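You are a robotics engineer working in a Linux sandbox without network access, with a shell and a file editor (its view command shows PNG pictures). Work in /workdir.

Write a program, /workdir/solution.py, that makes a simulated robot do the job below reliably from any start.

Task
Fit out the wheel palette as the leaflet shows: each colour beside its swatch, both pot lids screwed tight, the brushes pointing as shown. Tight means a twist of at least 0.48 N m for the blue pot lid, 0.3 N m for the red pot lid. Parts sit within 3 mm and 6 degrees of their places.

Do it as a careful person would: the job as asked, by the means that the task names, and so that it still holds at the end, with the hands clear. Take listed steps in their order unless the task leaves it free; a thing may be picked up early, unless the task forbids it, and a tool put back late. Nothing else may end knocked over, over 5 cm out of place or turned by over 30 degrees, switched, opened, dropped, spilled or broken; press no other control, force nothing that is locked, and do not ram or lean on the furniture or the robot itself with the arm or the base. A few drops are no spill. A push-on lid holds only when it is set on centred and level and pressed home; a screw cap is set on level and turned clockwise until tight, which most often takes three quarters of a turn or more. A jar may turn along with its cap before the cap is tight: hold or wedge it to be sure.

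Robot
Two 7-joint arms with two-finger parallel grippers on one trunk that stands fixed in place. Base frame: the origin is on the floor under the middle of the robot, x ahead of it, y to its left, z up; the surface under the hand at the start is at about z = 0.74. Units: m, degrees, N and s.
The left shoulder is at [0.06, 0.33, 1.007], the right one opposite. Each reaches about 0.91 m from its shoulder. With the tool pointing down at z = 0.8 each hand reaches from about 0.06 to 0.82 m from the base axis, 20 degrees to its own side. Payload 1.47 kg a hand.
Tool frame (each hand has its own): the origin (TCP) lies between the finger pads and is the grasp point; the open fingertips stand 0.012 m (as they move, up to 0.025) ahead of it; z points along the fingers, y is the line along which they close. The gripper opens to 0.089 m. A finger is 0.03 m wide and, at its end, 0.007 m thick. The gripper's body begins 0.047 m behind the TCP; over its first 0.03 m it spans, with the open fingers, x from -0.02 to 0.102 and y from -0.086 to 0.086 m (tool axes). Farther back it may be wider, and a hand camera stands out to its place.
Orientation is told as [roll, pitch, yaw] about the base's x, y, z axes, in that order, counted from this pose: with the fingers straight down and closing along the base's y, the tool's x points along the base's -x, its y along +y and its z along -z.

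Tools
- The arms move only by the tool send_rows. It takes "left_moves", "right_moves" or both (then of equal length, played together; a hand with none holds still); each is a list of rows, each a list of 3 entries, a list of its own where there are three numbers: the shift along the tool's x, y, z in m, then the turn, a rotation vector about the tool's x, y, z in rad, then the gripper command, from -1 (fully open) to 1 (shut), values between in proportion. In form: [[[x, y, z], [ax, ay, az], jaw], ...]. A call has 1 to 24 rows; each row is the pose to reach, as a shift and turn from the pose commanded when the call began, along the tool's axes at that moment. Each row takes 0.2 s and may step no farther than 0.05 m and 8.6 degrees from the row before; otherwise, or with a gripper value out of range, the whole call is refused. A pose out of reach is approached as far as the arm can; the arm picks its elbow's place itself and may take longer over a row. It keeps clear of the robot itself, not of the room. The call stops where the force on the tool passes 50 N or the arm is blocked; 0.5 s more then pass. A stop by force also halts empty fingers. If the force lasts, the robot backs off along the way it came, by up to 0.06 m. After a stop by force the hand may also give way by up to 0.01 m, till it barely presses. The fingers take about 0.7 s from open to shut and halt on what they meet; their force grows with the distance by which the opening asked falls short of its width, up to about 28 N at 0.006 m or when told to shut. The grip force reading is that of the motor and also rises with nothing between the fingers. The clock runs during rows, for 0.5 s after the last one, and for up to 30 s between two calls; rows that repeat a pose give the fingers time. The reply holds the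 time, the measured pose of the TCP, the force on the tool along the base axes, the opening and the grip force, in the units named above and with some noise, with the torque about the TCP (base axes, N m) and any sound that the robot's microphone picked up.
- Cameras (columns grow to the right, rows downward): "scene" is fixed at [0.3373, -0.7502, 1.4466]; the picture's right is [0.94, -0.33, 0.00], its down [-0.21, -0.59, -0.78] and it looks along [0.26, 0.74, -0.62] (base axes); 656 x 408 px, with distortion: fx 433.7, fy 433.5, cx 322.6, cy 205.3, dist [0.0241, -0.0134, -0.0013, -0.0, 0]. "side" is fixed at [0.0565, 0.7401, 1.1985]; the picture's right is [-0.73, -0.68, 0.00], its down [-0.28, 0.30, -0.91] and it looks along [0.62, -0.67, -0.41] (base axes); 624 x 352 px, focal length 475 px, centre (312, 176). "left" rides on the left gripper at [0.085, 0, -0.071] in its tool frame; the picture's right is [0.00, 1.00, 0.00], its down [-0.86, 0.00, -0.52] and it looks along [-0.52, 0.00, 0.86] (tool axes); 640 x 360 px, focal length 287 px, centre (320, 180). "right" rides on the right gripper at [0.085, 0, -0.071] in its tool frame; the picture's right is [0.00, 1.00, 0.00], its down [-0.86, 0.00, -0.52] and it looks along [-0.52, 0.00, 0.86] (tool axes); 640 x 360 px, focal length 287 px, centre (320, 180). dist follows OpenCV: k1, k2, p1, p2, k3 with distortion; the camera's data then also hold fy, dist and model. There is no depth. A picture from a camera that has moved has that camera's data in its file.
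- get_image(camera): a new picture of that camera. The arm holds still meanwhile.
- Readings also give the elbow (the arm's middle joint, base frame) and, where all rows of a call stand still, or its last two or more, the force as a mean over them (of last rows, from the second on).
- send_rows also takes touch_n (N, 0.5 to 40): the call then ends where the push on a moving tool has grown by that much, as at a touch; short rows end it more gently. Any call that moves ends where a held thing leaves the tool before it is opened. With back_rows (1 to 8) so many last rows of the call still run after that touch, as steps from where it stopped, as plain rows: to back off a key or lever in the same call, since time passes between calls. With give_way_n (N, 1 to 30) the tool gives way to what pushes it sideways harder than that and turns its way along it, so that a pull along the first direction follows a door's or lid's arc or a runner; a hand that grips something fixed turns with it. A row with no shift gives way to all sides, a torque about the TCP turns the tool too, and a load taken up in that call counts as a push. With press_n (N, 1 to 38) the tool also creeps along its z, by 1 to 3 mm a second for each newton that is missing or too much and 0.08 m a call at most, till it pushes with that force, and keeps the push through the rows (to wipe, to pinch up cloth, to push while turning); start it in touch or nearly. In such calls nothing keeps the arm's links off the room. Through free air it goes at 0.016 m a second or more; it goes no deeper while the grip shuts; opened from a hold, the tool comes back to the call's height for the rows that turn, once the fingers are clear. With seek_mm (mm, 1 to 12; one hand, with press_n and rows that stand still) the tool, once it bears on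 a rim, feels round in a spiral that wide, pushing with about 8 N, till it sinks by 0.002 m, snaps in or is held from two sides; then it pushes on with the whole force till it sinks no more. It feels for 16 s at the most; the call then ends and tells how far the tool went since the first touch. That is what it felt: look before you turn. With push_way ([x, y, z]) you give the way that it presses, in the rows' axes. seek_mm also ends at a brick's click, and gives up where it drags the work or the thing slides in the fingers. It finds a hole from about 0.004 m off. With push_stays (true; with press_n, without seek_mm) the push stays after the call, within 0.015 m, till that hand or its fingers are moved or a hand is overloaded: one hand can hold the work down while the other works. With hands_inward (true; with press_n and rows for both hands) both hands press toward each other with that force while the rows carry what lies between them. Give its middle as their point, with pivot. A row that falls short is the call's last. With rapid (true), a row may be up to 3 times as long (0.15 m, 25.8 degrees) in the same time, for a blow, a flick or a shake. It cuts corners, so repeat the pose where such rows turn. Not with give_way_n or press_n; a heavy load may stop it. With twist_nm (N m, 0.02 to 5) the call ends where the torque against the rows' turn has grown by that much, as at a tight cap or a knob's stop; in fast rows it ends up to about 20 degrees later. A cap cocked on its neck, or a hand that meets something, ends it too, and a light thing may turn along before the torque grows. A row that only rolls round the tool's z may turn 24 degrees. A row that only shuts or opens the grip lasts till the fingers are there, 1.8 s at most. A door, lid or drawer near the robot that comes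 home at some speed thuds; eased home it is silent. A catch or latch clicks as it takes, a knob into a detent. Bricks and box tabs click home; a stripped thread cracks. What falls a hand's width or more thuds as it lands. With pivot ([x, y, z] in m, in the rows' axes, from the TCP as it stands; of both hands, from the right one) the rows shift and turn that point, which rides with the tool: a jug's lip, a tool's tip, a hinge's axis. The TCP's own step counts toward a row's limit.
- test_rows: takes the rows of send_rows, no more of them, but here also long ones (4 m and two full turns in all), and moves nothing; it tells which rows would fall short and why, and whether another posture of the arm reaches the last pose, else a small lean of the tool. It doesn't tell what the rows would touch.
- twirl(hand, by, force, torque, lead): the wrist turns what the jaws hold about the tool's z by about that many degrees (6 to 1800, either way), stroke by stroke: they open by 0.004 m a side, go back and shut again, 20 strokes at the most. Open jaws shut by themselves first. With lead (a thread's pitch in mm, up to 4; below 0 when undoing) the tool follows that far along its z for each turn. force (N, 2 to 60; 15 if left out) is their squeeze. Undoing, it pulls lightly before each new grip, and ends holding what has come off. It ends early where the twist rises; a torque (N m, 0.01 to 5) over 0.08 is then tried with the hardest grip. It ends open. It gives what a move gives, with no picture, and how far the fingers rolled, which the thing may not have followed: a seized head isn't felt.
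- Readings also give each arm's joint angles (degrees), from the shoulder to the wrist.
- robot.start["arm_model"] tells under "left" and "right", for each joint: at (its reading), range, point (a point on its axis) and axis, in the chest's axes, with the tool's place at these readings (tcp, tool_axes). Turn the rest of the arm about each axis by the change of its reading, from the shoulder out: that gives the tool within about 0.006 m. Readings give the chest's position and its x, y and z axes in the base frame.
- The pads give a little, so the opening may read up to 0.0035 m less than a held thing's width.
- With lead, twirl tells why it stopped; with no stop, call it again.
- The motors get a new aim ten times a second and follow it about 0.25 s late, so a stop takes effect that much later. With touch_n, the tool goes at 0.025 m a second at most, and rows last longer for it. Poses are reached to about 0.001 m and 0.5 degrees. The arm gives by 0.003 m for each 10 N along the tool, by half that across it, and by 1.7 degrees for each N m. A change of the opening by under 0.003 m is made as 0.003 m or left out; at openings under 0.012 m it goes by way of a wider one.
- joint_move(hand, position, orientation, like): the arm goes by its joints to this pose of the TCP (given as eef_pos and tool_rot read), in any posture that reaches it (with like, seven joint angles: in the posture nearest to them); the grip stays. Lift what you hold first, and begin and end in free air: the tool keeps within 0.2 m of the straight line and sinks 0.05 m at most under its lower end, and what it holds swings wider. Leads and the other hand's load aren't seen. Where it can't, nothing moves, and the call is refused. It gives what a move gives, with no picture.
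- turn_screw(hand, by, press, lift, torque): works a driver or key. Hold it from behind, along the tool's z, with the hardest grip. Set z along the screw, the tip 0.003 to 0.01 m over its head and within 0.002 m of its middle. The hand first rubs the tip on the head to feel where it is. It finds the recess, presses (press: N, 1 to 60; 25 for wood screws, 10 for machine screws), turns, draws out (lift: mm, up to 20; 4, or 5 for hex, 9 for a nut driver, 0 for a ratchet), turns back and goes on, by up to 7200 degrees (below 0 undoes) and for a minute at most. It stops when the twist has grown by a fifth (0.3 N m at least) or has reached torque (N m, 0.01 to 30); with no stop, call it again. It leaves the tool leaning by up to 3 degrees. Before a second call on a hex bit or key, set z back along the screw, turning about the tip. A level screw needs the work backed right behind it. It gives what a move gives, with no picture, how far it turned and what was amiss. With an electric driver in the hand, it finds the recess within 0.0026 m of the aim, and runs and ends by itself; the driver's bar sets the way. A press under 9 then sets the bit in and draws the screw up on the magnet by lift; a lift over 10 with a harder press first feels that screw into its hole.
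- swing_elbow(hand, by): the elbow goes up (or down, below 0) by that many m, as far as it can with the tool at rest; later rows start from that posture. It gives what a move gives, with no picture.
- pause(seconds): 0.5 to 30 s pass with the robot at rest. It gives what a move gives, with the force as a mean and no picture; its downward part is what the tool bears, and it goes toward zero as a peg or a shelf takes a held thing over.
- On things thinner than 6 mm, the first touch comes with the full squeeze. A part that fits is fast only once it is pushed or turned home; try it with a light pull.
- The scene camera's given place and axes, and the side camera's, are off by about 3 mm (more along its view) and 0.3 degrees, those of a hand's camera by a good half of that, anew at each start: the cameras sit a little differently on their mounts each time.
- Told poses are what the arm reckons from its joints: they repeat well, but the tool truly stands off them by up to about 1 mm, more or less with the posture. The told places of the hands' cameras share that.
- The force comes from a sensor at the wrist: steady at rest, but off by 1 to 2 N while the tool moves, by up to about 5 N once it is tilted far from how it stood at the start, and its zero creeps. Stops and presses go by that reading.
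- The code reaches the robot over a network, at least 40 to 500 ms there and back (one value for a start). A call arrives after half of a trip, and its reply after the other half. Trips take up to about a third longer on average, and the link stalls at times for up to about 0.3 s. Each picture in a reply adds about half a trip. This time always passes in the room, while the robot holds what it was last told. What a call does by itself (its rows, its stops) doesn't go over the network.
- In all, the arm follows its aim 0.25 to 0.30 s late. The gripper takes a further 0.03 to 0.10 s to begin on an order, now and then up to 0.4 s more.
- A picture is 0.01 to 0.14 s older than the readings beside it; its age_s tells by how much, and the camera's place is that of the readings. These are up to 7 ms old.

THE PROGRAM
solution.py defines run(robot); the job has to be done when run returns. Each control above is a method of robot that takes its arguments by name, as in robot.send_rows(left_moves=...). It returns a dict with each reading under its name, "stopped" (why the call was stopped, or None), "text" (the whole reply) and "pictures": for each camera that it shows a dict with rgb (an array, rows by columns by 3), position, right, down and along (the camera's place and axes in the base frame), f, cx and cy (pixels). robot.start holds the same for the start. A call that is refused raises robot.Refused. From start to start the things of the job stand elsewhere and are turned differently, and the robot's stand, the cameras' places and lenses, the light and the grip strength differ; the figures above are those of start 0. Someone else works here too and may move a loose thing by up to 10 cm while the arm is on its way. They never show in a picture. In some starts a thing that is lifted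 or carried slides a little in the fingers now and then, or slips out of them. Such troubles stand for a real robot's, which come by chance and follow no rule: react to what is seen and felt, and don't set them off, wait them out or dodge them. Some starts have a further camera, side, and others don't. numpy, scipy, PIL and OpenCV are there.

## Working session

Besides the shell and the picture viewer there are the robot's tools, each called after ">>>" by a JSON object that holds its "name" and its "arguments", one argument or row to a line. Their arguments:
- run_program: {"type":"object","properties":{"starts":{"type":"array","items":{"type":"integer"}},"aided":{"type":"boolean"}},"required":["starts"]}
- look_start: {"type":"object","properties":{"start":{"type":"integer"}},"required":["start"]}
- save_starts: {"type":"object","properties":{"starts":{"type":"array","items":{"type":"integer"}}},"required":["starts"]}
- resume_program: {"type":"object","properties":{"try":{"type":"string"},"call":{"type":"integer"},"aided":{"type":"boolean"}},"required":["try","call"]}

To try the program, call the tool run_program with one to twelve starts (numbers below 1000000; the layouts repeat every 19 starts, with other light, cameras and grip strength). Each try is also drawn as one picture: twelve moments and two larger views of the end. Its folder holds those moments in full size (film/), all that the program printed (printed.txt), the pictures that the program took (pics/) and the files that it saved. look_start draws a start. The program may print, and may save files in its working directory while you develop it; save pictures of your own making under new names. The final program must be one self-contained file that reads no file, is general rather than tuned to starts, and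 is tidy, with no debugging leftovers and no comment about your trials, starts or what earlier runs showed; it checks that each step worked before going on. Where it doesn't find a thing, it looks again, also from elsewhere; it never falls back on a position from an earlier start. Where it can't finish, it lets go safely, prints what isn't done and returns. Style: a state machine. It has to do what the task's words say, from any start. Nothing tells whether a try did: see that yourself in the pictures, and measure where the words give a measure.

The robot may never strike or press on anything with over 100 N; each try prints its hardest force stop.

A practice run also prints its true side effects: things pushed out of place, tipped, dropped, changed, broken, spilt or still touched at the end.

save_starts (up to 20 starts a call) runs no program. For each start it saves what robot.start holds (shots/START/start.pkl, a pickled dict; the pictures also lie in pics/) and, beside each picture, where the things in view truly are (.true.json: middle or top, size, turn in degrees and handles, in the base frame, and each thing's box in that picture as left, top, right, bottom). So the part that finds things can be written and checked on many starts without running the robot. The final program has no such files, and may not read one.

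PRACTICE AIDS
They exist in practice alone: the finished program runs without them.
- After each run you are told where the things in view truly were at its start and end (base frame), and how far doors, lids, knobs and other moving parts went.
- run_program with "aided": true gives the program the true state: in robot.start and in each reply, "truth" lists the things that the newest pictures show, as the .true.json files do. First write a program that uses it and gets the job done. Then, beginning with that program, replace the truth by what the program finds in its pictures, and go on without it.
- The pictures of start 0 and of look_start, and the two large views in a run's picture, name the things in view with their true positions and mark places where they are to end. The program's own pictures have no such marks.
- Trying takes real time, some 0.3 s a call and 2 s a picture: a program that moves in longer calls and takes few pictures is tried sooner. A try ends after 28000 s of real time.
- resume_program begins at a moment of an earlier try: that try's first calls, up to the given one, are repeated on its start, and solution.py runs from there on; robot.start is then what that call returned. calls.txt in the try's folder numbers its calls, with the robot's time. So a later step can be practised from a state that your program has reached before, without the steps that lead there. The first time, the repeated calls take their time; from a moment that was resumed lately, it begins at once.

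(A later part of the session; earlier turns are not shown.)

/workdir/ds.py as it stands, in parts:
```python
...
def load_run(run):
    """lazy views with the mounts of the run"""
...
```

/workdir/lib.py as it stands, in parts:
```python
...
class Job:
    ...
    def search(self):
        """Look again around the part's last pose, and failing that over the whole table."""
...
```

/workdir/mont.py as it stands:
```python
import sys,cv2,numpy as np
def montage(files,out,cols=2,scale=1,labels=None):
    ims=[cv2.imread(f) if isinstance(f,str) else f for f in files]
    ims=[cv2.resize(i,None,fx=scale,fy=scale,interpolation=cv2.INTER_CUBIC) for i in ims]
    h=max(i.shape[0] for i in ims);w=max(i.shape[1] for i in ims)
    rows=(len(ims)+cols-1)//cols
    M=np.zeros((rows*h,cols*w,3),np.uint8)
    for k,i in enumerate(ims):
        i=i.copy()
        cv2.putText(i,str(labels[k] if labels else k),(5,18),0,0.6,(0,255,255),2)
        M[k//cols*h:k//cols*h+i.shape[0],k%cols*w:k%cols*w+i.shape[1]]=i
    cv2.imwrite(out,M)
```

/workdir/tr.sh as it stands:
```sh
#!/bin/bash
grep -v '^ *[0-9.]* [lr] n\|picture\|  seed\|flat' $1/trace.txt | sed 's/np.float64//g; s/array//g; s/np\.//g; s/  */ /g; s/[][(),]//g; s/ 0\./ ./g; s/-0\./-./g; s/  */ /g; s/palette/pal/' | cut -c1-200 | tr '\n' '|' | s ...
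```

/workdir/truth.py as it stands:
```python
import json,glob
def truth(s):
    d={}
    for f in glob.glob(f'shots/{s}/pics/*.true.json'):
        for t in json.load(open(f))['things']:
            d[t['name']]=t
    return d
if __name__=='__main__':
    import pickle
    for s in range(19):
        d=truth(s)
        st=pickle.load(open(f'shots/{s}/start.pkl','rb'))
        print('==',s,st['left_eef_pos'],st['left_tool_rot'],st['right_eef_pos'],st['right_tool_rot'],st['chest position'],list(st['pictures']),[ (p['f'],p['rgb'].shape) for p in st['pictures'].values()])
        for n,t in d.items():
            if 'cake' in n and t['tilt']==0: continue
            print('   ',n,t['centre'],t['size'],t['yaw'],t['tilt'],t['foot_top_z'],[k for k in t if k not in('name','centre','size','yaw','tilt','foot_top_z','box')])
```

>>> {"name": "run_program", "arguments": {
  "starts": [20,2,23,5,44,28,12,13,17,18],
  "aided": true
}}

```text
start 20: the program ran to its end; ended at 976 s after 546 calls; force stops 0; side effects: none; picture: runs/015_start20/film.png
truly, at the start (base frame, m): wheel palette middle [0.623, -0.05, 0.765], turned -90.0 degrees; green colour cake middle [0.35, 0.052, 0.748], turned -154.0 degrees; pink colour cake middle [0.435, 0.266, 0.753], turned -123.0 degrees; black colour cake middle [0.436, 0.204, 0.754], turned -144.0 degrees; yellow colour cake middle [0.618, 0.291, 0.756], turned 159.0 degrees; blue colour cake middle [0.685, 0.311, 0.756], turned -98.0 degrees; brown colour cake middle [0.563, 0.173, 0.756], turned 90.0 degrees; red colour cake middle [0.737, 0.328, 0.756], turned 111.0 degrees; grey colour cake middle [0.643, 0.203, 0.756], turned -164.0 degrees; teal colour cake middle [0.7, 0.186, 0.756], turned 24.0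 degrees; orange colour cake middle [0.77, 0.271, 0.753], turned 9.0 degrees; beige colour cake middle [0.72, 0.237, 0.756], turned -180.0 degrees; purple colour cake middle [0.755, 0.19, 0.756], turned 82.0 degrees; mixing cup middle [0.73, -0.427, 0.759], turned -109.0 degrees; masking tape roll middle [0.599, -0.461, 0.753], turned 8.0 degrees; blue water pot middle [0.728, -0.263, 0.77], turned -90.0 degrees
truly, at the end (base frame, m): wheel palette middle [0.623, -0.05, 0.765], turned -90.0 degrees; green colour cake middle [0.551, 0.05, 0.77], turned -170.0 degrees; pink colour cake middle [0.624, -0.074, 0.77], turned -145.0 degrees; black colour cake middle [0.695, 0.05, 0.77], turned 95.0 degrees; yellow colour cake middle [0.707, 0.008, 0.77], turned -136.0 degrees; blue colour cake middle [0.551, -0.033, 0.77], turned -78.0 degrees; brown colour cake middle [0.623, 0.091, 0.77], turned 45.0 degrees; red colour cake middle [0.665, -0.064, 0.77], turned 152.0 degrees; grey colour cake middle [0.665, 0.08, 0.77], turned -134.0 degrees; teal colour cake middle [0.541, 0.008, 0.77], turned 29.0 degrees; orange colour cake middle [0.695, -0.033, 0.77], turned -137.0 degrees; beige colour cake middle [0.582, 0.08, 0.77], turned 160.0 degrees; purple colour cake middle [0.581, -0.063, 0.77], turned 52.0 degrees; mixing cup middle [0.624, 0.009, 0.773], turned -69.0 degrees; masking tape roll middle [0.623, -0.127, 0.771], turned 45.0 degrees; blue water pot middle [0.695, -0.128, 0.784], turned -91.0 degrees
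The palette is fitted out.

start 2: the program ran to its end; ended at 1067 s after 573 calls; force stops 0; side effects: none; picture: runs/015_start2/film.png
truly, at the start (base frame, m): wheel palette middle [0.62, -0.197, 0.765], turned -90.0 degrees; green colour cake middle [0.459, 0.03, 0.756], turned 30.0 degrees; pink colour cake middle [0.514, 0.115, 0.756], turned 129.0 degrees; black colour cake middle [0.478, -0.051, 0.756], turned -17.0 degrees; yellow colour cake middle [0.576, 0.189, 0.756], turned -123.0 degrees; blue colour cake middle [0.745, 0.091, 0.756], turned -81.0 degrees; brown colour cake middle [0.678, 0.109, 0.756], turned 56.0 degrees; red colour cake middle [0.58, 0.074, 0.756], turned -6.0 degrees; grey colour cake middle [0.651, 0.177, 0.756], turned 103.0 degrees; teal colour cake middle [0.649, 0.042, 0.756], turned 84.0 degrees; orange colour cake middle [0.765, 0.154, 0.753], turned -14.0 degrees; beige colour cake middle [0.706, 0.171, 0.756], turned -134.0 degrees; purple colour cake middle [0.698, 0.026, 0.756], turned 90.0 degrees; mixing cup middle [0.727, -0.557, 0.759], turned 90.0 degrees; masking tape roll middle [0.437, -0.392, 0.756], turned -125.0 degrees; blue water pot middle [0.726, -0.41, 0.77], turned -90.0 degrees
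truly, at the end (base frame, m): wheel palette middle [0.62, -0.197, 0.765], turned -90.0 degrees; green colour cake middle [0.548, -0.098, 0.77], turned 16.0 degrees; pink colour cake middle [0.621, -0.222, 0.77], turned 34.0 degrees; black colour cake middle [0.692, -0.098, 0.77], turned -52.0 degrees; yellow colour cake middle [0.703, -0.139, 0.77], turned -67.0 degrees; blue colour cake middle [0.548, -0.182, 0.77], turned -121.0 degrees; brown colour cake middle [0.619, -0.056, 0.77], turned 16.0 degrees; red colour cake middle [0.662, -0.211, 0.77], turned -66.0 degrees; grey colour cake middle [0.661, -0.067, 0.77], turned 174.0 degrees; teal colour cake middle [0.536, -0.14, 0.77], turned 100.0 degrees; orange colour cake middle [0.692, -0.18, 0.77], turned -133.0 degrees; beige colour cake middle [0.577, -0.067, 0.77], turned -158.0 degrees; purple colour cake middle [0.579, -0.211, 0.77], turned -179.0 degrees; mixing cup middle [0.62, -0.139, 0.773], turned -154.0 degrees; masking tape roll middle [0.621, -0.276, 0.771], turned 9.0 degrees; blue water pot middle [0.693, -0.275, 0.784], turned -91.0 degrees
The palette is fitted out.

start 23: the program ran to its end; ended at 1070 s after 574 calls; force stops 0; side effects: none; picture: runs/015_start23/film.png
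truly, at the start (base frame, m): wheel palette middle [0.623, -0.2, 0.765], turned -90.0 degrees; green colour cake middle [0.544, 0.158, 0.756], turned -111.0 degrees; pink colour cake middle [0.468, -0.019, 0.756], turned 24.0 degrees; black colour cake middle [0.359, 0.171, 0.748], turned 122.0 degrees; yellow colour cake middle [0.667, 0.096, 0.756], turned -130.0 degrees; blue colour cake middle [0.563, 0.089, 0.756], turned 90.0 degrees; brown colour cake middle [0.563, 0.023, 0.756], turned 90.0 degrees; red colour cake middle [0.685, 0.204, 0.753], turned 136.0 degrees; grey colour cake middle [0.755, 0.201, 0.754], turned 130.0 degrees; teal colour cake middle [0.659, 0.038, 0.756], turned -2.0 degrees; orange colour cake middle [0.619, 0.167, 0.756], turned -40.0 degrees; beige colour cake middle [0.726, 0.103, 0.756], turned 118.0 degrees; purple colour cake middle [0.742, 0.026, 0.756], turned 131.0 degrees; mixing cup middle [0.728, -0.56, 0.759], turned 90.0 degrees; masking tape roll middle [0.613, -0.578, 0.757], turned 133.0 degrees; blue water pot middle [0.728, -0.413, 0.77], turned -90.0 degrees
truly, at the end (base frame, m): wheel palette middle [0.624, -0.199, 0.765], turned -90.0 degrees; green colour cake middle [0.551, -0.1, 0.77], turned -129.0 degrees; pink colour cake middle [0.624, -0.224, 0.77], turned -1.0 degrees; black colour cake middle [0.696, -0.1, 0.77], turned 85.0 degrees; yellow colour cake middle [0.707, -0.141, 0.77], turned -80.0 degrees; blue colour cake middle [0.552, -0.183, 0.77], turned 65.0 degrees; brown colour cake middle [0.624, -0.059, 0.77], turned 85.0 degrees; red colour cake middle [0.685, -0.235, 0.777], turned 45.0 degrees; grey colour cake middle [0.666, -0.07, 0.77], turned 16.0 degrees; teal colour cake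 middle [0.541, -0.142, 0.77], turned 13.0 degrees; orange colour cake middle [0.696, -0.182, 0.77], turned 11.0 degrees; beige colour cake middle [0.582, -0.07, 0.77], turned 138.0 degrees; purple colour cake middle [0.582, -0.214, 0.77], turned 106.0 degrees; mixing cup middle [0.624, -0.142, 0.773], turned -149.0 degrees; masking tape roll middle [0.624, -0.277, 0.771], turned 163.0 degrees; blue water pot middle [0.696, -0.277, 0.784], turned -91.0 degrees
Not done: red cake

start 5: the program ran to its end; ended at 1005 s after 555 calls; force stops 0; side effects: none; picture: runs/015_start5/film.png
truly, at the start (base frame, m): wheel palette middle [0.623, -0.05, 0.765], turned -90.0 degrees; green colour cake middle [0.459, 0.193, 0.756], turned -20.0 degrees; pink colour cake middle [0.437, 0.312, 0.754], turned -92.0 degrees; black colour cake middle [0.357, 0.056, 0.748], turned 140.0 degrees; yellow colour cake middle [0.58, 0.166, 0.756], turned -91.0 degrees; blue colour cake middle [0.577, 0.312, 0.756], turned -169.0 degrees; brown colour cake middle [0.77, 0.233, 0.753], turned 140.0 degrees; red colour cake middle [0.622, 0.242, 0.756], turned -98.0 degrees; grey colour cake middle [0.7, 0.319, 0.756], turned 33.0 degrees; teal colour cake middle [0.633, 0.173, 0.756], turned 90.0 degrees; orange colour cake middle [0.57, 0.255, 0.756], turned 46.0 degrees; beige colour cake middle [0.693, 0.268, 0.756], turned 81.0 degrees; purple colour cake middle [0.692, 0.196, 0.756], turned 132.0 degrees; mixing cup middle [0.728, -0.41, 0.759], turned 90.0 degrees; masking tape roll middle [0.451, -0.4, 0.757], turned 178.0 degrees; blue water pot middle [0.728, -0.263, 0.77], turned -90.0 degrees
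truly, at the end (base frame, m): wheel palette middle [0.623, -0.05, 0.765], turned -90.0 degrees; green colour cake middle [0.551, 0.05, 0.77], turned -30.0 degrees; pink colour cake middle [0.624, -0.075, 0.77], turned -112.0 degrees; black colour cake middle [0.695, 0.05, 0.77], turned 179.0 degrees; yellow colour cake middle [0.706, 0.008, 0.77], turned -10.0 degrees; blue colour cake middle [0.552, -0.033, 0.77], turned -148.0 degrees; brown colour cake middle [0.623, 0.091, 0.77], turned -23.0 degrees; red colour cake middle [0.664, -0.064, 0.77], turned -53.0 degrees; grey colour cake middle [0.664, 0.08, 0.77], turned 52.0 degrees; teal colour cake middle [0.54, 0.008, 0.77], turned 95.0 degrees; orange colour cake middle [0.695, -0.033, 0.77], turned 112.0 degrees; beige colour cake middle [0.581, 0.08, 0.77], turned 51.0 degrees; purple colour cake middle [0.582, -0.064, 0.77], turned 82.0 degrees; mixing cup middle [0.624, 0.008, 0.773], turned 125.0 degrees; masking tape roll middle [0.623, -0.127, 0.771], turned -77.0 degrees; blue water pot middle [0.695, -0.128, 0.784], turned -91.0 degrees
The palette is fitted out.

start 44: the program ran to its end; ended at 963 s after 475 calls; force stops 0; side effects: none; picture: runs/015_start44/film.png
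truly, at the start (base frame, m): wheel palette middle [0.626, 0.008, 0.765], turned -90.0 degrees; green colour cake middle [0.448, 0.258, 0.756], turned -5.0 degrees; pink colour cake middle [0.512, 0.347, 0.756], turned -120.0 degrees; black colour cake middle [0.454, 0.165, 0.756], turned -167.0 degrees; yellow colour cake middle [0.752, 0.39, 0.756], turned -20.0 degrees; blue colour cake middle [0.59, 0.282, 0.756], turned 8.0 degrees; brown colour cake middle [0.567, 0.231, 0.756], turned 90.0 degrees; red colour cake middle [0.695, 0.302, 0.756], turned 92.0 degrees; grey colour cake middle [0.636, 0.308, 0.756], turned 89.0 degrees; teal colour cake middle [0.665, 0.245, 0.756], turned 132.0 degrees; orange colour cake middle [0.697, 0.39, 0.756], turned -103.0 degrees; beige colour cake middle [0.592, 0.357, 0.756], turned 179.0 degrees; purple colour cake middle [0.726, 0.245, 0.756], turned 91.0 degrees; mixing cup middle [0.729, -0.352, 0.759], turned 90.0 degrees; masking tape roll middle [0.43, -0.161, 0.754], turned -30.0 degrees; blue water pot middle [0.73, -0.205, 0.77], turned -90.0 degrees
truly, at the end (base frame, m): wheel palette middle [0.626, 0.008, 0.765], turned -90.0 degrees; green colour cake middle [0.555, 0.108, 0.77], turned -20.0 degrees; pink colour cake middle [0.626, -0.017, 0.77], turned -151.0 degrees; black colour cake middle [0.698, 0.107, 0.77], turned -152.0 degrees; yellow colour cake middle [0.709, 0.066, 0.77], turned -61.0 degrees; blue colour cake middle [0.555, 0.025, 0.77], turned 33.0 degrees; brown colour cake middle [0.627, 0.149, 0.77], turned 39.0 degrees; red colour cake middle [0.668, -0.006, 0.77], turned 62.0 degrees; grey colour cake middle [0.669, 0.138, 0.77], turned 109.0 degrees; teal colour cake middle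 [0.544, 0.067, 0.77], turned 137.0 degrees; orange colour cake middle [0.699, 0.025, 0.77], turned -83.0 degrees; beige colour cake middle [0.585, 0.138, 0.77], turned 144.0 degrees; purple colour cake middle [0.584, -0.006, 0.77], turned 36.0 degrees; mixing cup middle [0.626, 0.066, 0.773], turned 150.0 degrees; masking tape roll middle [0.625, -0.07, 0.771], turned 61.0 degrees; blue water pot middle [0.698, -0.07, 0.784], turned -92.0 degrees
The palette is fitted out.

start 28: the program ran to its end; ended at 980 s after 504 calls; force stops 0; side effects: none; picture: runs/015_start28/film.png
truly, at the start (base frame, m): wheel palette middle [0.625, -0.105, 0.765], turned -90.0 degrees; green colour cake middle [0.487, 0.284, 0.756], turned 93.0 degrees; pink colour cake middle [0.406, 0.287, 0.748], turned -175.0 degrees; black colour cake middle [0.473, 0.049, 0.756], turned 24.0 degrees; yellow colour cake middle [0.772, 0.208, 0.753], turned 122.0 degrees; blue colour cake middle [0.64, 0.198, 0.756], turned 142.0 degrees; brown colour cake middle [0.575, 0.125, 0.756], turned 128.0 degrees; red colour cake middle [0.773, 0.271, 0.753], turned 8.0 degrees; grey colour cake middle [0.646, 0.274, 0.756], turned -119.0 degrees; teal colour cake middle [0.586, 0.191, 0.756], turned 3.0 degrees; orange colour cake middle [0.709, 0.298, 0.753], turned 71.0 degrees; beige colour cake middle [0.701, 0.195, 0.756], turned -108.0 degrees; purple colour cake middle [0.691, 0.122, 0.756], turned 147.0 degrees; mixing cup middle [0.73, -0.465, 0.759], turned 90.0 degrees; masking tape roll middle [0.664, -0.483, 0.757], turned 80.0 degrees; blue water pot middle [0.73, -0.318, 0.77], turned -90.0 degrees
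truly, at the end (base frame, m): wheel palette middle [0.625, -0.105, 0.765], turned -90.0 degrees; green colour cake middle [0.554, -0.005, 0.77], turned 62.0 degrees; pink colour cake middle [0.625, -0.13, 0.77], turned -90.0 degrees; black colour cake middle [0.697, -0.005, 0.77], turned -46.0 degrees; yellow colour cake middle [0.708, -0.047, 0.77], turned -78.0 degrees; blue colour cake middle [0.554, -0.089, 0.77], turned 178.0 degrees; brown colour cake middle [0.626, 0.036, 0.77], turned 143.0 degrees; red colour cake middle [0.667, -0.119, 0.77], turned -157.0 degrees; grey colour cake middle [0.667, 0.025, 0.77], turned -94.0 degrees; teal colour cake middle [0.543, -0.047, 0.77], turned 8.0 degrees; orange colour cake middle [0.697, -0.089, 0.77], turned -72.0 degrees; beige colour cake middle [0.584, 0.025, 0.77], turned -129.0 degrees; purple colour cake middle [0.584, -0.119, 0.77], turned 106.0 degrees; mixing cup middle [0.625, -0.047, 0.773], turned 120.0 degrees; masking tape roll middle [0.625, -0.182, 0.771], turned 110.0 degrees; blue water pot middle [0.697, -0.183, 0.784], turned -91.0 degrees
The palette is fitted out.

start 12: the program ran to its end; ended at 1107 s after 552 calls; force stops 0; side effects: none; picture: runs/015_start12/film.png
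truly, at the start (base frame, m): wheel palette middle [0.673, -0.15, 0.765], turned -90.0 degrees; green colour cake middle [0.417, 0.143, 0.748], turned -42.0 degrees; pink colour cake middle [0.557, 0.255, 0.753], turned 153.0 degrees; black colour cake middle [0.502, 0.027, 0.756], turned -46.0 degrees; yellow colour cake middle [0.616, 0.253, 0.753], turned 31.0 degrees; blue colour cake middle [0.613, 0.139, 0.756], turned 90.0 degrees; brown colour cake middle [0.628, 0.061, 0.756], turned 125.0 degrees; red colour cake middle [0.82, 0.22, 0.753], turned 36.0 degrees; grey colour cake middle [0.683, 0.139, 0.756], turned 90.0 degrees; teal colour cake middle [0.683, 0.073, 0.756], turned 90.0 degrees; orange colour cake middle [0.685, 0.214, 0.756], turned 150.0 degrees; beige colour cake middle [0.784, 0.131, 0.756], turned -156.0 degrees; purple colour cake middle [0.761, 0.224, 0.756], turned 118.0 degrees; mixing cup middle [0.766, -0.552, 0.758], turned -136.0 degrees; masking tape roll middle [0.497, -0.498, 0.757], turned 165.0 degrees; blue water pot middle [0.778, -0.363, 0.77], turned -90.0 degrees
truly, at the end (base frame, m): wheel palette middle [0.673, -0.15, 0.765], turned -90.0 degrees; green colour cake middle [0.602, -0.051, 0.77], turned -71.0 degrees; pink colour cake middle [0.673, -0.175, 0.77], turned 24.0 degrees; black colour cake middle [0.745, -0.051, 0.77], turned -101.0 degrees; yellow colour cake middle [0.757, -0.092, 0.77], turned -72.0 degrees; blue colour cake middle [0.601, -0.134, 0.77], turned 155.0 degrees; brown colour cake middle [0.673, -0.009, 0.77], turned 120.0 degrees; red colour cake middle [0.714, -0.164, 0.77], turned -121.0 degrees; grey colour cake middle [0.715, -0.02, 0.77], turned 150.0 degrees; teal colour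 cake middle [0.591, -0.092, 0.77], turned 101.0 degrees; orange colour cake middle [0.745, -0.134, 0.77], turned 45.0 degrees; beige colour cake middle [0.632, -0.02, 0.77], turned 104.0 degrees; purple colour cake middle [0.632, -0.164, 0.77], turned 153.0 degrees; mixing cup middle [0.673, -0.092, 0.773], turned -110.0 degrees; masking tape roll middle [0.674, -0.229, 0.771], turned -165.0 degrees; blue water pot middle [0.745, -0.228, 0.784], turned -91.0 degrees
The palette is fitted out.

start 13: the program ran to its end; ended at 858 s after 513 calls; force stops 0; side effects: none; picture: runs/015_start13/film.png
truly, at the start (base frame, m): wheel palette middle [0.623, -0.1, 0.765], turned -90.0 degrees; green colour cake middle [0.359, 0.043, 0.748], turned -9.0 degrees; pink colour cake middle [0.412, 0.043, 0.748], turned 178.0 degrees; black colour cake middle [0.465, 0.067, 0.756], turned 3.0 degrees; yellow colour cake middle [0.573, 0.284, 0.756], turned 170.0 degrees; blue colour cake middle [0.563, 0.189, 0.756], turned 90.0 degrees; brown colour cake middle [0.579, 0.104, 0.756], turned -121.0 degrees; red colour cake middle [0.631, 0.304, 0.753], turned 125.0 degrees; grey colour cake middle [0.659, 0.205, 0.756], turned -26.0 degrees; teal colour cake middle [0.633, 0.123, 0.756], turned 90.0 degrees; orange colour cake middle [0.729, 0.293, 0.756], turned -41.0 degrees; beige colour cake middle [0.739, 0.181, 0.756], turned 58.0 degrees; purple colour cake middle [0.727, 0.125, 0.756], turned 150.0 degrees; mixing cup middle [0.728, -0.46, 0.759], turned 90.0 degrees; masking tape roll middle [0.436, -0.454, 0.755], turned -101.0 degrees; blue water pot middle [0.728, -0.313, 0.77], turned -90.0 degrees
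truly, at the end (base frame, m): wheel palette middle [0.623, -0.1, 0.765], turned -90.0 degrees; green colour cake middle [0.551, 0.0, 0.77], turned -24.0 degrees; pink colour cake middle [0.623, -0.125, 0.77], turned 178.0 degrees; black colour cake middle [0.695, -0.001, 0.77], turned 78.0 degrees; yellow colour cake middle [0.705, -0.042, 0.77], turned -150.0 degrees; blue colour cake middle [0.551, -0.084, 0.77], turned 130.0 degrees; brown colour cake middle [0.623, 0.041, 0.77], turned -126.0 degrees; red colour cake middle [0.665, -0.114, 0.77], turned 43.0 degrees; grey colour cake middle [0.664, 0.03, 0.77], turned 4.0 degrees; teal colour cake middle [0.54, -0.042, 0.77], turned 101.0 degrees; orange colour cake middle [0.695, -0.084, 0.77], turned -3.0 degrees; beige colour cake middle [0.581, 0.03, 0.77], turned 38.0 degrees; purple colour cake middle [0.581, -0.114, 0.77], turned 104.0 degrees; mixing cup middle [0.623, -0.041, 0.773], turned 125.0 degrees; masking tape roll middle [0.624, -0.178, 0.771], turned 47.0 degrees; blue water pot middle [0.674, -0.382, 0.77], turned -90.0 degrees
Not done: blue lid

start 17: the program ran to its end; ended at 976 s after 517 calls; force stops 0; side effects: none; picture: runs/015_start17/film.png
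truly, at the start (base frame, m): wheel palette middle [0.673, -0.05, 0.765], turned -90.0 degrees; green colour cake middle [0.509, 0.311, 0.756], turned -166.0 degrees; pink colour cake middle [0.485, 0.093, 0.753], turned 121.0 degrees; black colour cake middle [0.566, 0.283, 0.756], turned -120.0 degrees; yellow colour cake middle [0.649, 0.333, 0.756], turned 27.0 degrees; blue colour cake middle [0.627, 0.223, 0.756], turned -163.0 degrees; brown colour cake middle [0.613, 0.173, 0.756], turned 90.0 degrees; red colour cake middle [0.762, 0.306, 0.756], turned 165.0 degrees; grey colour cake middle [0.707, 0.296, 0.756], turned 124.0 degrees; teal colour cake middle [0.683, 0.173, 0.756], turned 90.0 degrees; orange colour cake middle [0.74, 0.355, 0.753], turned 9.0 degrees; beige colour cake middle [0.778, 0.244, 0.756], turned 143.0 degrees; purple colour cake middle [0.753, 0.173, 0.756], turned 90.0 degrees; mixing cup middle [0.753, -0.447, 0.759], turned -169.0 degrees; masking tape roll middle [0.65, -0.516, 0.749], turned -152.0 degrees; blue water pot middle [0.778, -0.263, 0.77], turned -90.0 degrees
truly, at the end (base frame, m): wheel palette middle [0.673, -0.05, 0.765], turned -90.0 degrees; green colour cake middle [0.602, 0.05, 0.77], turned 169.0 degrees; pink colour cake middle [0.673, -0.075, 0.77], turned 104.0 degrees; black colour cake middle [0.745, 0.05, 0.77], turned -96.0 degrees; yellow colour cake middle [0.756, 0.008, 0.77], turned 62.0 degrees; blue colour cake middle [0.601, -0.034, 0.77], turned -134.0 degrees; brown colour cake middle [0.673, 0.091, 0.77], turned 45.0 degrees; red colour cake middle [0.714, -0.064, 0.77], turned 114.0 degrees; grey colour cake middle [0.714, 0.08, 0.77], turned -176.0 degrees; teal colour cake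 middle [0.59, 0.008, 0.77], turned 95.0 degrees; orange colour cake middle [0.745, -0.034, 0.77], turned -130.0 degrees; beige colour cake middle [0.632, 0.08, 0.77], turned 27.0 degrees; purple colour cake middle [0.631, -0.064, 0.77], turned 80.0 degrees; mixing cup middle [0.673, 0.008, 0.773], turned -137.0 degrees; masking tape roll middle [0.673, -0.128, 0.771], turned -112.0 degrees; blue water pot middle [0.745, -0.128, 0.784], turned -91.0 degrees
The palette is fitted out.

start 18: the program ran to its end; ended at 968 s after 557 calls; force stops 0; side effects: none; picture: runs/015_start18/film.png
truly, at the start (base frame, m): wheel palette middle [0.673, -0.05, 0.765], turned -90.0 degrees; green colour cake middle [0.426, 0.047, 0.748], turned -113.0 degrees; pink colour cake middle [0.43, 0.121, 0.748], turned 54.0 degrees; black colour cake middle [0.484, 0.323, 0.753], turned -3.0 degrees; yellow colour cake middle [0.613, 0.305, 0.756], turned 90.0 degrees; blue colour cake middle [0.625, 0.214, 0.756], turned -25.0 degrees; brown colour cake middle [0.729, 0.19, 0.756], turned 80.0 degrees; red colour cake middle [0.692, 0.354, 0.753], turned -110.0 degrees; grey colour cake middle [0.683, 0.239, 0.756], turned 90.0 degrees; teal colour cake middle [0.811, 0.342, 0.756], turned 64.0 degrees; orange colour cake middle [0.753, 0.305, 0.756], turned 90.0 degrees; beige colour cake middle [0.78, 0.248, 0.756], turned -60.0 degrees; purple colour cake middle [0.8, 0.19, 0.756], turned -120.0 degrees; mixing cup middle [0.778, -0.41, 0.759], turned 90.0 degrees; masking tape roll middle [0.674, -0.498, 0.749], turned 159.0 degrees; blue water pot middle [0.778, -0.263, 0.77], turned -90.0 degrees
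truly, at the end (base frame, m): wheel palette middle [0.673, -0.049, 0.765], turned -90.0 degrees; green colour cake middle [0.602, 0.05, 0.77], turned -124.0 degrees; pink colour cake middle [0.673, -0.074, 0.77], turned 63.0 degrees; black colour cake middle [0.745, 0.05, 0.77], turned 114.0 degrees; yellow colour cake middle [0.756, 0.009, 0.77], turned 125.0 degrees; blue colour cake middle [0.602, -0.032, 0.77], turned 5.0 degrees; brown colour cake middle [0.673, 0.091, 0.77], turned 30.0 degrees; red colour cake middle [0.714, -0.063, 0.77], turned 167.0 degrees; grey colour cake middle [0.715, 0.08, 0.77], turned 120.0 degrees; teal colour cake middle [0.59, 0.009, 0.77], turned -26.0 degrees; orange colour cake middle [0.745, -0.032, 0.77], turned 116.0 degrees; beige colour cake middle [0.631, 0.08, 0.77], turned -176.0 degrees; purple colour cake middle [0.632, -0.063, 0.77], turned -125.0 degrees; mixing cup middle [0.673, 0.009, 0.773], turned 100.0 degrees; masking tape roll middle [0.673, -0.127, 0.771], turned -167.0 degrees; blue water pot middle [0.745, -0.127, 0.784], turned -91.0 degrees
The palette is fitted out.
```

```bash
cd /workdir && python an.py 015; echo; ./tr.sh runs/015_start23 420 | grep 'red cake' | head -24
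```

```text
015_start2 grip 29  | orange:P via8.9 a 0.4 P a 0.2 | pink:P a -1.6 | blue pot:P a 7.9 7.8 7.0 8.0 8.0 a 7.2 7.4 7.6 8.1 8.0 ASIDE a -0.5 P a 8.5 8.2 7.7 8.7 8.7 a 0.4 | blue lid:P a 0.2 R T532:0.64 | red lid:P a -0.1 R T538:0.43 | red brush:P a 0.2 I || The palette is fitted out.
015_start5 grip 28  | green:P a 3.6 4.5 -0.3 | grey:P SEARCH P a 3.8 -0.0 | brown:P via9.3 a -0.3 P a -0.0 | blue pot:P a 7.7 7.9 7.7 7.6 7.8 a 0.2 | red pot:P a 7.9 7.9 8.0 7.9 7.9 a 7.5 7.8 -0.3 | blue lid:P a 0.3 R T534:0.64 | red lid:P a 0.1 R T538:0.46 | red brush:P a 0.6 I || The palette is fitted out.
015_start12 grip 29  | yellow:P via0.8 a -0.4 P a -0.2 | orange:P via0.0 a 0.1 P a 0.2 | red:P via13.7 a -0.1 P a 0.2 | pink:P c8.8 a 2.7 3.5 -0.3 | teal:P a 3.5 3.8 3.6 4.3 4.1 a -0.4 | blue pot:P a 8.0 0.0 | blue lid:P a 0.1 R T532:0.6 | red lid:P a -0.4 R T535:0.44 | black brush:P a 0.1 I || The palette is fitted out.
015_start13 grip 28  | insp:found blue pot None | red pot:P a 8.0 -0.3 | blue lid:P a 5.9 5.8 5.9 1.8 1.7 a 9.6 ASIDE a 42.7 a 42.6 a 42.6 ASIDE a 42.7 a 42.6 ASIDE a 42.5 a 42.6 ASIDE a 42.7 ASIDE | red lid:P a 4.3 4.3 4.2 4.2 4.0 a 4.0 0.4 R T535:0.42 | red brush:P a 0.4 I || Not done: blue lid
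015_start17 grip 28  | orange:P c6.6 a -0.4 | red:P c6.5 a 3.4 3.5 2.8 -1.7 | brown:P a 3.5 -0.2 | blue pot:P a 8.1 0.0 | blue lid:P a 6.3 a 6.6 ASIDE P SEARCH P a -0.3 R T537:0.61 | red lid:P a 0.2 R T536:0.44 | black brush:P a -0.1 I || The palette is fitted out.
015_start18 grip 29  | orange:P c6.7 a 3.8 3.4 -0.0 | red:P a 2.7 2.6 -1.4 | pink:P a 4.6 0.4 | purple:P a 3.9 0.2 | green:P a 4.4 0.8 | blue:P a 4.4 0.2 | teal:P a 4.1 0.0 | black:P c6.6 a 0.6 | grey:P a 4.4 -0.0 | beige:P a 3.6 5.1 4.1 0.0 | blue pot:P a 8.0 7.9 7.8 7.9 8.0 a 0.3 | blue lid:P a -0.1 R T533:0.64 | red lid:P a 4.1 -0.1 R T535:0.45 | black brush:P a 1.2 I || The palette is fitted out.
015_start20 grip 28  | orange:P via7.9 a 0.2 P a -0.1 | brown:P a 4.1 4.5 4.0 4.9 0.2 | beige:P a 3.5 4.2 3.5 -0.1 | blue pot:P a 8.3 8.0 0.2 | red pot:P a 8.1 7.7 8.0 7.9 7.5 a 0.1 | blue lid:P a -0.2 R T533:0.61 | red lid:P a 0.1 R T536:0.46 | red brush:P a 1.6 | black brush:P a 1.4 I || The palette is fitted out.
015_start23 grip 28  | orange:P a 4.0 -0.1 | red:P via0.8 a -0.1 P LOST SEARCH P SEARCH P SEARCH P SEARCH P SEARCH P SEARCH P SEARCH P SEARCH P SEARCH P SEARCH P SEARCH | green:P a 3.5 -0.9 | teal:P a 3.9 0.2 | black:P a 4.9 1.4 | blue pot:P a 8.0 8.1 8.0 7.9 8.5 a 7.8 7.9 0.3 | red pot:P a 8.1 -0.2 | blue lid:P a 0.0 R T535:0.64 | red lid:P a -0.0 R T534:0.43 | black brush:P a 1.5 I || Not done: red cake
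015_start28 grip 28  | yellow:P via8.6 a 1.2 P a 4.1 0.0 | red:P via8.0 a 1.0 P a 0.1 | green:P a 4.0 4.2 0.1 | blue pot:P a 7.6 -0.4 | blue lid:P a 0.5 R T533:0.6 | red lid:P a 0.1 R T537:0.46 | black brush:P a -0.3 I || The palette is fitted out.
015_start44 grip 28  | grey:P a 3.9 4.5 0.1 | blue pot:P a 8.2 7.9 0.3 | blue lid:P a -0.4 R T534:0.66 | red lid:P a 4.2 0.1 R T538:0.44 | black brush:P a 0.4 I || The palette is fitted out.

SURVEY |calibrated .6235 -.2 .7622 -90.0| found red pot .7288 -.4908 .7707 0 .68 0| found red lid .6433 -.4131 .7544 0 .74 0| found red brush .5058 -.4942 .771 0 .66 0| found blue pot .7287 -.4135 .7707 0 .68 0| found blue lid .6145 -.4813 .7544 0 .76 0| found tape roll .6137 -.5782 .7572 0 .81 0| found mixing cup .7286 -.5603 .7592 0 .7 0| found black brush .5498 -.4942 .7711 0 .66 0| found red cake .6855 .2039 .753
APPROACH red cake| sight red cake .78 -.2 .7 .8| TRUTH .4 .2 . t 24 24| plan left 0 .8 19 5
ALIGN red cake| held .78 1.1 -.1 -. -.3 . .82 2.1 -.1 -.9 -.7 . | TRUTH .4 .9 .2 t 0 1
SEAT red cake| gap -.1 . .
APPROACH red cake| sight red cake .82 .6 -2.3 .9| TRUTH 1.2 -.8 .2 t 0 0| plan right 1 3.8 10 10
LOST red cake
SEARCH red cake| pal .83 .3 .2 .09| sight orange cake .76 -. .2 .3| sight yellow cake .81 .1 .1 .1| found red cake .6849 -.2363 .7766 93 .63 0
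SEARCH red cake| pal .84 -.1 -.3 -.01| sight orange cake .65 .1 .2 .3| sight yellow cake .82 . .2 .2| found red cake .6845 -.2366 .7759 90 .67 0
SEARCH red cake| pal .85 .2 .2 -.03| sight orange cake .64 -. .1 .3| sight yellow cake .82 -.2 .3 .2| found red cake .6846 -.2363 .7757 90 .68 0
SEARCH red cake| pal .85 -. -.3 .02| sight orange cake .64 -.1 .2 .3| sight yellow cake .82 -.2 .2 .2| found red cake .6847 -.2367 .7758 90 .66 0
SEARCH red cake| pal .85 .2 .3 .0| sight orange cake .62 -.2 .1 .3| sight yellow cake .83 -.5 .2 .2| found red cake .6848 -.2364 .7755 90 .68 0
SEARCH red cake| pal .85 .4 -.2 .06| sight pink cake .74 -.2 .2 .2| sight orange cake .64 -. .1 .3| sight yellow cake .82 -.2 .2 .2| found red cake .6848 -.2368 .7757 91 .68 0
SEARCH red cake| pal .84 -.1 -.1 .05| sight pink cake .75 -.2 .3 .2| sight orange cake .64 . .2 .3| sight yellow cake .81 -.1 .2 .2| found red cake .6847 -.2367 .7757 91 .67 0
SEARCH red cake| pal .84 -.2 -.1 -.01| sight pink cake .72 .1 .3 .2| sight orange cake .67 .3 .3 .3| sight yellow cake .82 .3 .4 .2| found red cake .6846 -.2363 .7769 90 .67 0
SEARCH red cake| pal .85 . .2 -.01| sight pink cake .75 -.1 .2 .2| sight orange cake .69 . . .3| sight yellow cake .82 -. -. .2| found red cake .6845 -.2363 .7761 90 .7 0
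SEARCH red cake| pal .84 . -.3 .0| sight pink cake .72 -.1 .5 .2| sight orange cake .67 . .3 .3| sight yellow cake .82 .1 .4 .2| found red cake .6845 -.2365 .7765 90 .67 0
SEARCH red cake| pal .85 .1 -.1 .03| sight pink cake .71 -.2 .6 .2| sight orange cake .64 . .4 .3| sight yellow cake .82 -. .6 .2| found red cake .6848 -.2365 .7761 90 .66 0
INSPECT black brush| pal .88 .1 .2 -.03| sight pink cake .76 .1 -.1 .4| sight red cake .61 -.3 . .5| sight orange cake .72 -.3 -.1 .3| sight yellow cake .78 -.1 . .4| sight green cake .75 .1 -.1 .7| sight teal cake .74 . . .5| sight blue cake .67 .4 .1 .5| sight purple cake .62 -.3 . .4| sight black cake .52 -.1 -.1 1.1| sight grey cake .7 .1 .3 .4| sight brown cake .68 .2 -.4 .8| sight beige cake .79 -.2 -. .6| sigh
```

```bash
cd /workdir && ./tr.sh runs/015_start13 520 | grep '^[A-Z_]* blue \(pot\|lid\)' | head -12; grep -n 'blue pot' runs/015_start13/trace.txt | grep -v '^[0-9]*:[A-Z]' | head -30 | cut -c1-150
```

```text
APPROACH blue pot| sight blue pot .78 .1 .8 .5| TRUTH -.1 -.1 .4 t 0 0 yaw 90.0 .0| plan right 1 .0 0 0
ALIGN blue pot| held .63 -.3 -.1 -.1 -. .1 .7 -. -.1 -.3 -.5 . | TRUTH .5 -. .3 t 0 0 yaw .1 .0| pal .72 -.3 .1 -.01
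SEAT blue pot| gap .0 . .
CHECK blue pot| pal .76 -.1 -. -.02| sight blue pot .75 .1 .2 .7| TRUTH -.4 .3 .4 t 0 0 yaw 1.1 .0
APPROACH blue lid| sight blue lid .7 .2 .8 1.3| plan right 1 .1 0 0
ALIGN blue lid| held .54 -.7 . . -. -. .75 -1.9 -.1 1.7 . -.| pal .8 .1 -.2 .05
SEAT blue lid| gap 5.9 . .| rim -.4 -.6 2.7 -15. 25. 3.| gap 5.8 -.4 .6| rim -.2 -.4 2.6 -3. 25. 4.| gap 5.9 -.4 1.3| rim -.6 -.5 2.3 26. 12. 9.| gap 1.8 .2 1.6| rim -.9 -.3 2.8 -6. -9. -3.| gap 1.7 -.2 1. | rim -.6 -.3 2.6 -10. -2. -3.
ALIGN blue lid| held .73 -.1 -.1 -. .2 . .73 -.1 -. -.1 .2 . | pal .77 .1 -. -.02
SEAT blue lid| gap 9.6 . .
SET_ASIDE blue lid
ALIGN blue lid| held .77 .3 -.1 -. -.3 . .77 .4 -.1 -.2 -.5 . 
SEAT blue lid| gap 42.7 . .
51:   seed blue pot [0.561 0.187 0.741] [0.5569 0.1981 0.7479] 0 0.07
52:   seed blue pot [ 0.739 -0.325  0.741] [ 0.7278 -0.3135  0.7479] 0 0.68
53:   found blue pot (array([ 0.7278, -0.3135,  0.7704]), 0, 0.68, 0)
557:   sight blue pot 0.78 [0.1 0.8] 0.5
584:   sight blue pot 0.75 [0.1 0.2] 0.7
1054:   sight blue pot 0.27 [0.2 0.5] 4.0
1059:   seed blue pot [0.748 0.014 0.741] [0.7539 0.0192 0.7536] 24 0.09
1061:   seed blue pot [ 0.748 -0.006  0.741] [ 0.7555 -0.0212  0.7521] 21 0.11
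1063:   seed blue pot [ 0.748 -0.034  0.741] [ 0.7545 -0.0328  0.7534] 22 0.12
1065:   seed blue pot [0.748 0.038 0.741] [0.7546 0.0379 0.7509] 24 0.13
1067:   seed blue pot [ 0.676 -0.278  0.741] [ 0.6713 -0.2825  0.7834] 94 0.11
1069:   seed blue pot [ 0.748 -0.262  0.741] [ 0.7572 -0.2448  0.7513] 17 0.09
1071:   seed blue pot [ 0.576 -0.06   0.755] [ 0.5674 -0.0776  0.7679] 0 0.25
1073:   seed blue pot [ 0.574 -0.074  0.755] [ 0.5944 -0.0809  0.795 ] 89 0.26
1075:   seed blue pot [ 0.706 -0.16   0.755] [ 0.6947 -0.1798  0.7619] 0 0.11
1077:   seed blue pot [ 0.682 -0.162  0.755] [ 0.6939 -0.1716  0.7699] 0 0.14
1079:   seed blue pot [ 0.704 -0.186  0.755] [ 0.6947 -0.1815  0.7619] 0 0.0
1081:   seed blue pot [ 0.782 -0.046  0.755] [ 0.7958 -0.044   0.7679] 0 0.0
1082:   found blue pot None
```

```bash
cd /workdir && for s in 17 13; do ./tr.sh runs/015_start$s 300 | grep '^[A-Z_]* \(blue\|red\) lid' | grep -v 'TURN\|REACH' | head -$((s==17?11:30)) | tail -$((s==17?11:8)); echo; done; for s in 2 5 12 13 17 18 20 23 28 44; do ./tr.sh runs/015_start$s 300 | grep '^ALIGN \(blue\|red\) lid' | awk '!s[$2]++' | cut -c1-90; done
```

```text
APPROACH blue lid| sight blue lid .78 -.2 .5 1.2| plan right 1 3.0 15 15
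ALIGN blue lid| held .56 -.2 -. . -. . .76 -2.6 -. 2.2 1.1 -. | pal .91 .1 .2 -.0
SEAT blue lid| gap 6.3 . .
ALIGN blue lid| held .75 -.2 -. -. .2 -. .75 -.2 -. -. .1 -. | pal .9 -. . -.02
SEAT blue lid| gap 6.6 . .
SET_ASIDE blue lid
APPROACH blue lid| sight blue lid .8 2.8 -1.1 .9
SEARCH blue lid| sight red pot .81 .7 -.8 .6| sight red lid .79 .1 -.2 1.0| sight black brush .77 -.4 -.3 1.1| found blue lid .7463 -.2718 .7541 0 .75 0
APPROACH blue lid| sight blue lid .81 -. .4 .9| plan right 1 3.0 15 15
ALIGN blue lid| held .58 .1 -. . -. . .73 -2. -. 3.5 2.4 -. | pal .84 .2 .2 .06
SEAT blue lid| gap -.3 . .

SET_ASIDE blue lid
ALIGN blue lid| held .79 .8 .1 . -.4 -. .8 .7 .1 .1 -.3 -. 
SEAT blue lid| gap 42.7 . .
SET_ASIDE blue lid
APPROACH red lid| sight red lid .71 .4 .7 .7| plan right 1 .0 0 0
ALIGN red lid| held .66 -.6 . .1 -. -. .74 -2.5 -.1 2.4 2.3 -. | pal .88 -.4 .2 -.06
SEAT red lid| gap 4.3 . .| rim -.7 .2 3.4 11. -12. 3.| gap 4.3 .5 -.5| rim .1 .1 2.7 -. 6. -.| gap 4.2 .5 -1.2| rim -.5 -.2 3.1 -15. 5. -2.| gap 4.2 -.1 -1. | rim -.8 -.7 3.5 8. 19. 6.| gap 4.0 .1 -.3| rim -.7 -.6 3.4 11. 21. 6.
ALIGN red lid| held .69 -.1 -. . -.4 -. .71 -.6 -.1 .6 .1 -. | pal .88 .2 .1 .03

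ALIGN blue lid| held .7 -.8 . .1 -. . .77 -1.4 .1 .8 .1 . | pal .91 .2 .3 -.02
ALIGN red lid| held .65 -.3 -. .1 -. -. .79 -1.1 . 1.1 -. -.| pal .88 -.4 -.6 -.03
ALIGN blue lid| held .59 -.5 -. .1 -. -. .7 -.9 . .7 -.5 -. | pal .78 -. -.2 -.03
ALIGN red lid| held .63 -.6 . .1 -. -. .74 -1.3 . 1. -. -.| pal .85 .4 .1 -.02
ALIGN blue lid| held .58 .1 . .1 -. . .7 -.7 . .9 -.3 . | pal .82 -. -.1 -.03
ALIGN red lid| held .6 -.9 -. .1 -. . .77 -1.7 . 1.1 -.2 . | pal .89 .2 .1 -.08
ALIGN blue lid| held .54 -.7 . . -. -. .75 -1.9 -.1 1.7 . -.| pal .8 .1 -.2 .05
ALIGN red lid| held .66 -.6 . .1 -. -. .74 -2.5 -.1 2.4 2.3 -. | pal .88 -.4 .2 -.06
ALIGN blue lid| held .56 -.2 -. . -. . .76 -2.6 -. 2.2 1.1 -. | pal .91 .1 .2 -.0
ALIGN red lid| held .65 -.2 -. .1 -. -. .81 -1.4 -.1 1.5 .2 -. | pal .85 -. -.3 -.02
ALIGN blue lid| held .62 -.5 . . -. . .7 -1.3 .1 1.6 1.2 . | pal .76 .6 -.1 .11
ALIGN red lid| held .7 .1 .1 . -. . .76 -.5 .1 .8 . .| pal .87 -.4 1.1 -.13
ALIGN blue lid| held .69 .4 . .1 -. . .76 -.8 .1 2.2 2.9 . | pal .84 .2 .4 -.02
ALIGN red lid| held .64 .2 . .1 -. -. .75 -.8 -.1 1.7 2.3 -. | pal .86 -.1 -.8 -.01
ALIGN blue lid| held .47 .3 -. . -. -. .64 -.6 .1 1.5 -.4 -. | pal .83 .2 .1 -.04
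ALIGN red lid| held .59 -. -. .1 -. -. .7 -1.4 .1 1.5 .4 -. | pal .93 .2 .1 .03
ALIGN blue lid| held .73 .2 . .1 -. . .79 -.3 -. .7 .1 -. | pal .91 . .2 -.04
ALIGN red lid| held .63 -.3 . .1 -. -. .75 -1.4 -.1 1.3 .1 -. | pal .88 .2 -.3 .05
ALIGN blue lid| held .61 .6 -. .1 -. . .79 -.7 . 1.8 .6 -. | pal .75 -.1 .2 .07
ALIGN red lid| held .65 .5 . .1 -. -. .78 -.3 . 1.1 -.1 -. | pal .85 .7 -. -.05
```

```bash
cd /workdir && export OMP_NUM_THREADS=1 OPENBLAS_NUM_THREADS=1 && cat > pics.py <<'E'
"""python pics.py run 'regex' [first] [count] [cols] [scale]: montage of the program's pictures by state"""
from ds import *
import sys
from mont import montage
run,pat=sys.argv[1:3]; first,count,cols,scale=(sys.argv[3:]+['0','4','2','1'][len(sys.argv)-3:])
get,ctx,L=load_run(run)
ks=[k for k,c in ctx.items() if re.search(pat,c)][int(first):][:int(count)]
montage([get(k).file for k in ks],'v/m.png',cols=int(cols),scale=float(scale),labels=[f'{k} {ctx[k]}' for k in ks])
E
python pics.py runs/015_start13 'blue lid' 0 4
```

```text
(no output)
```

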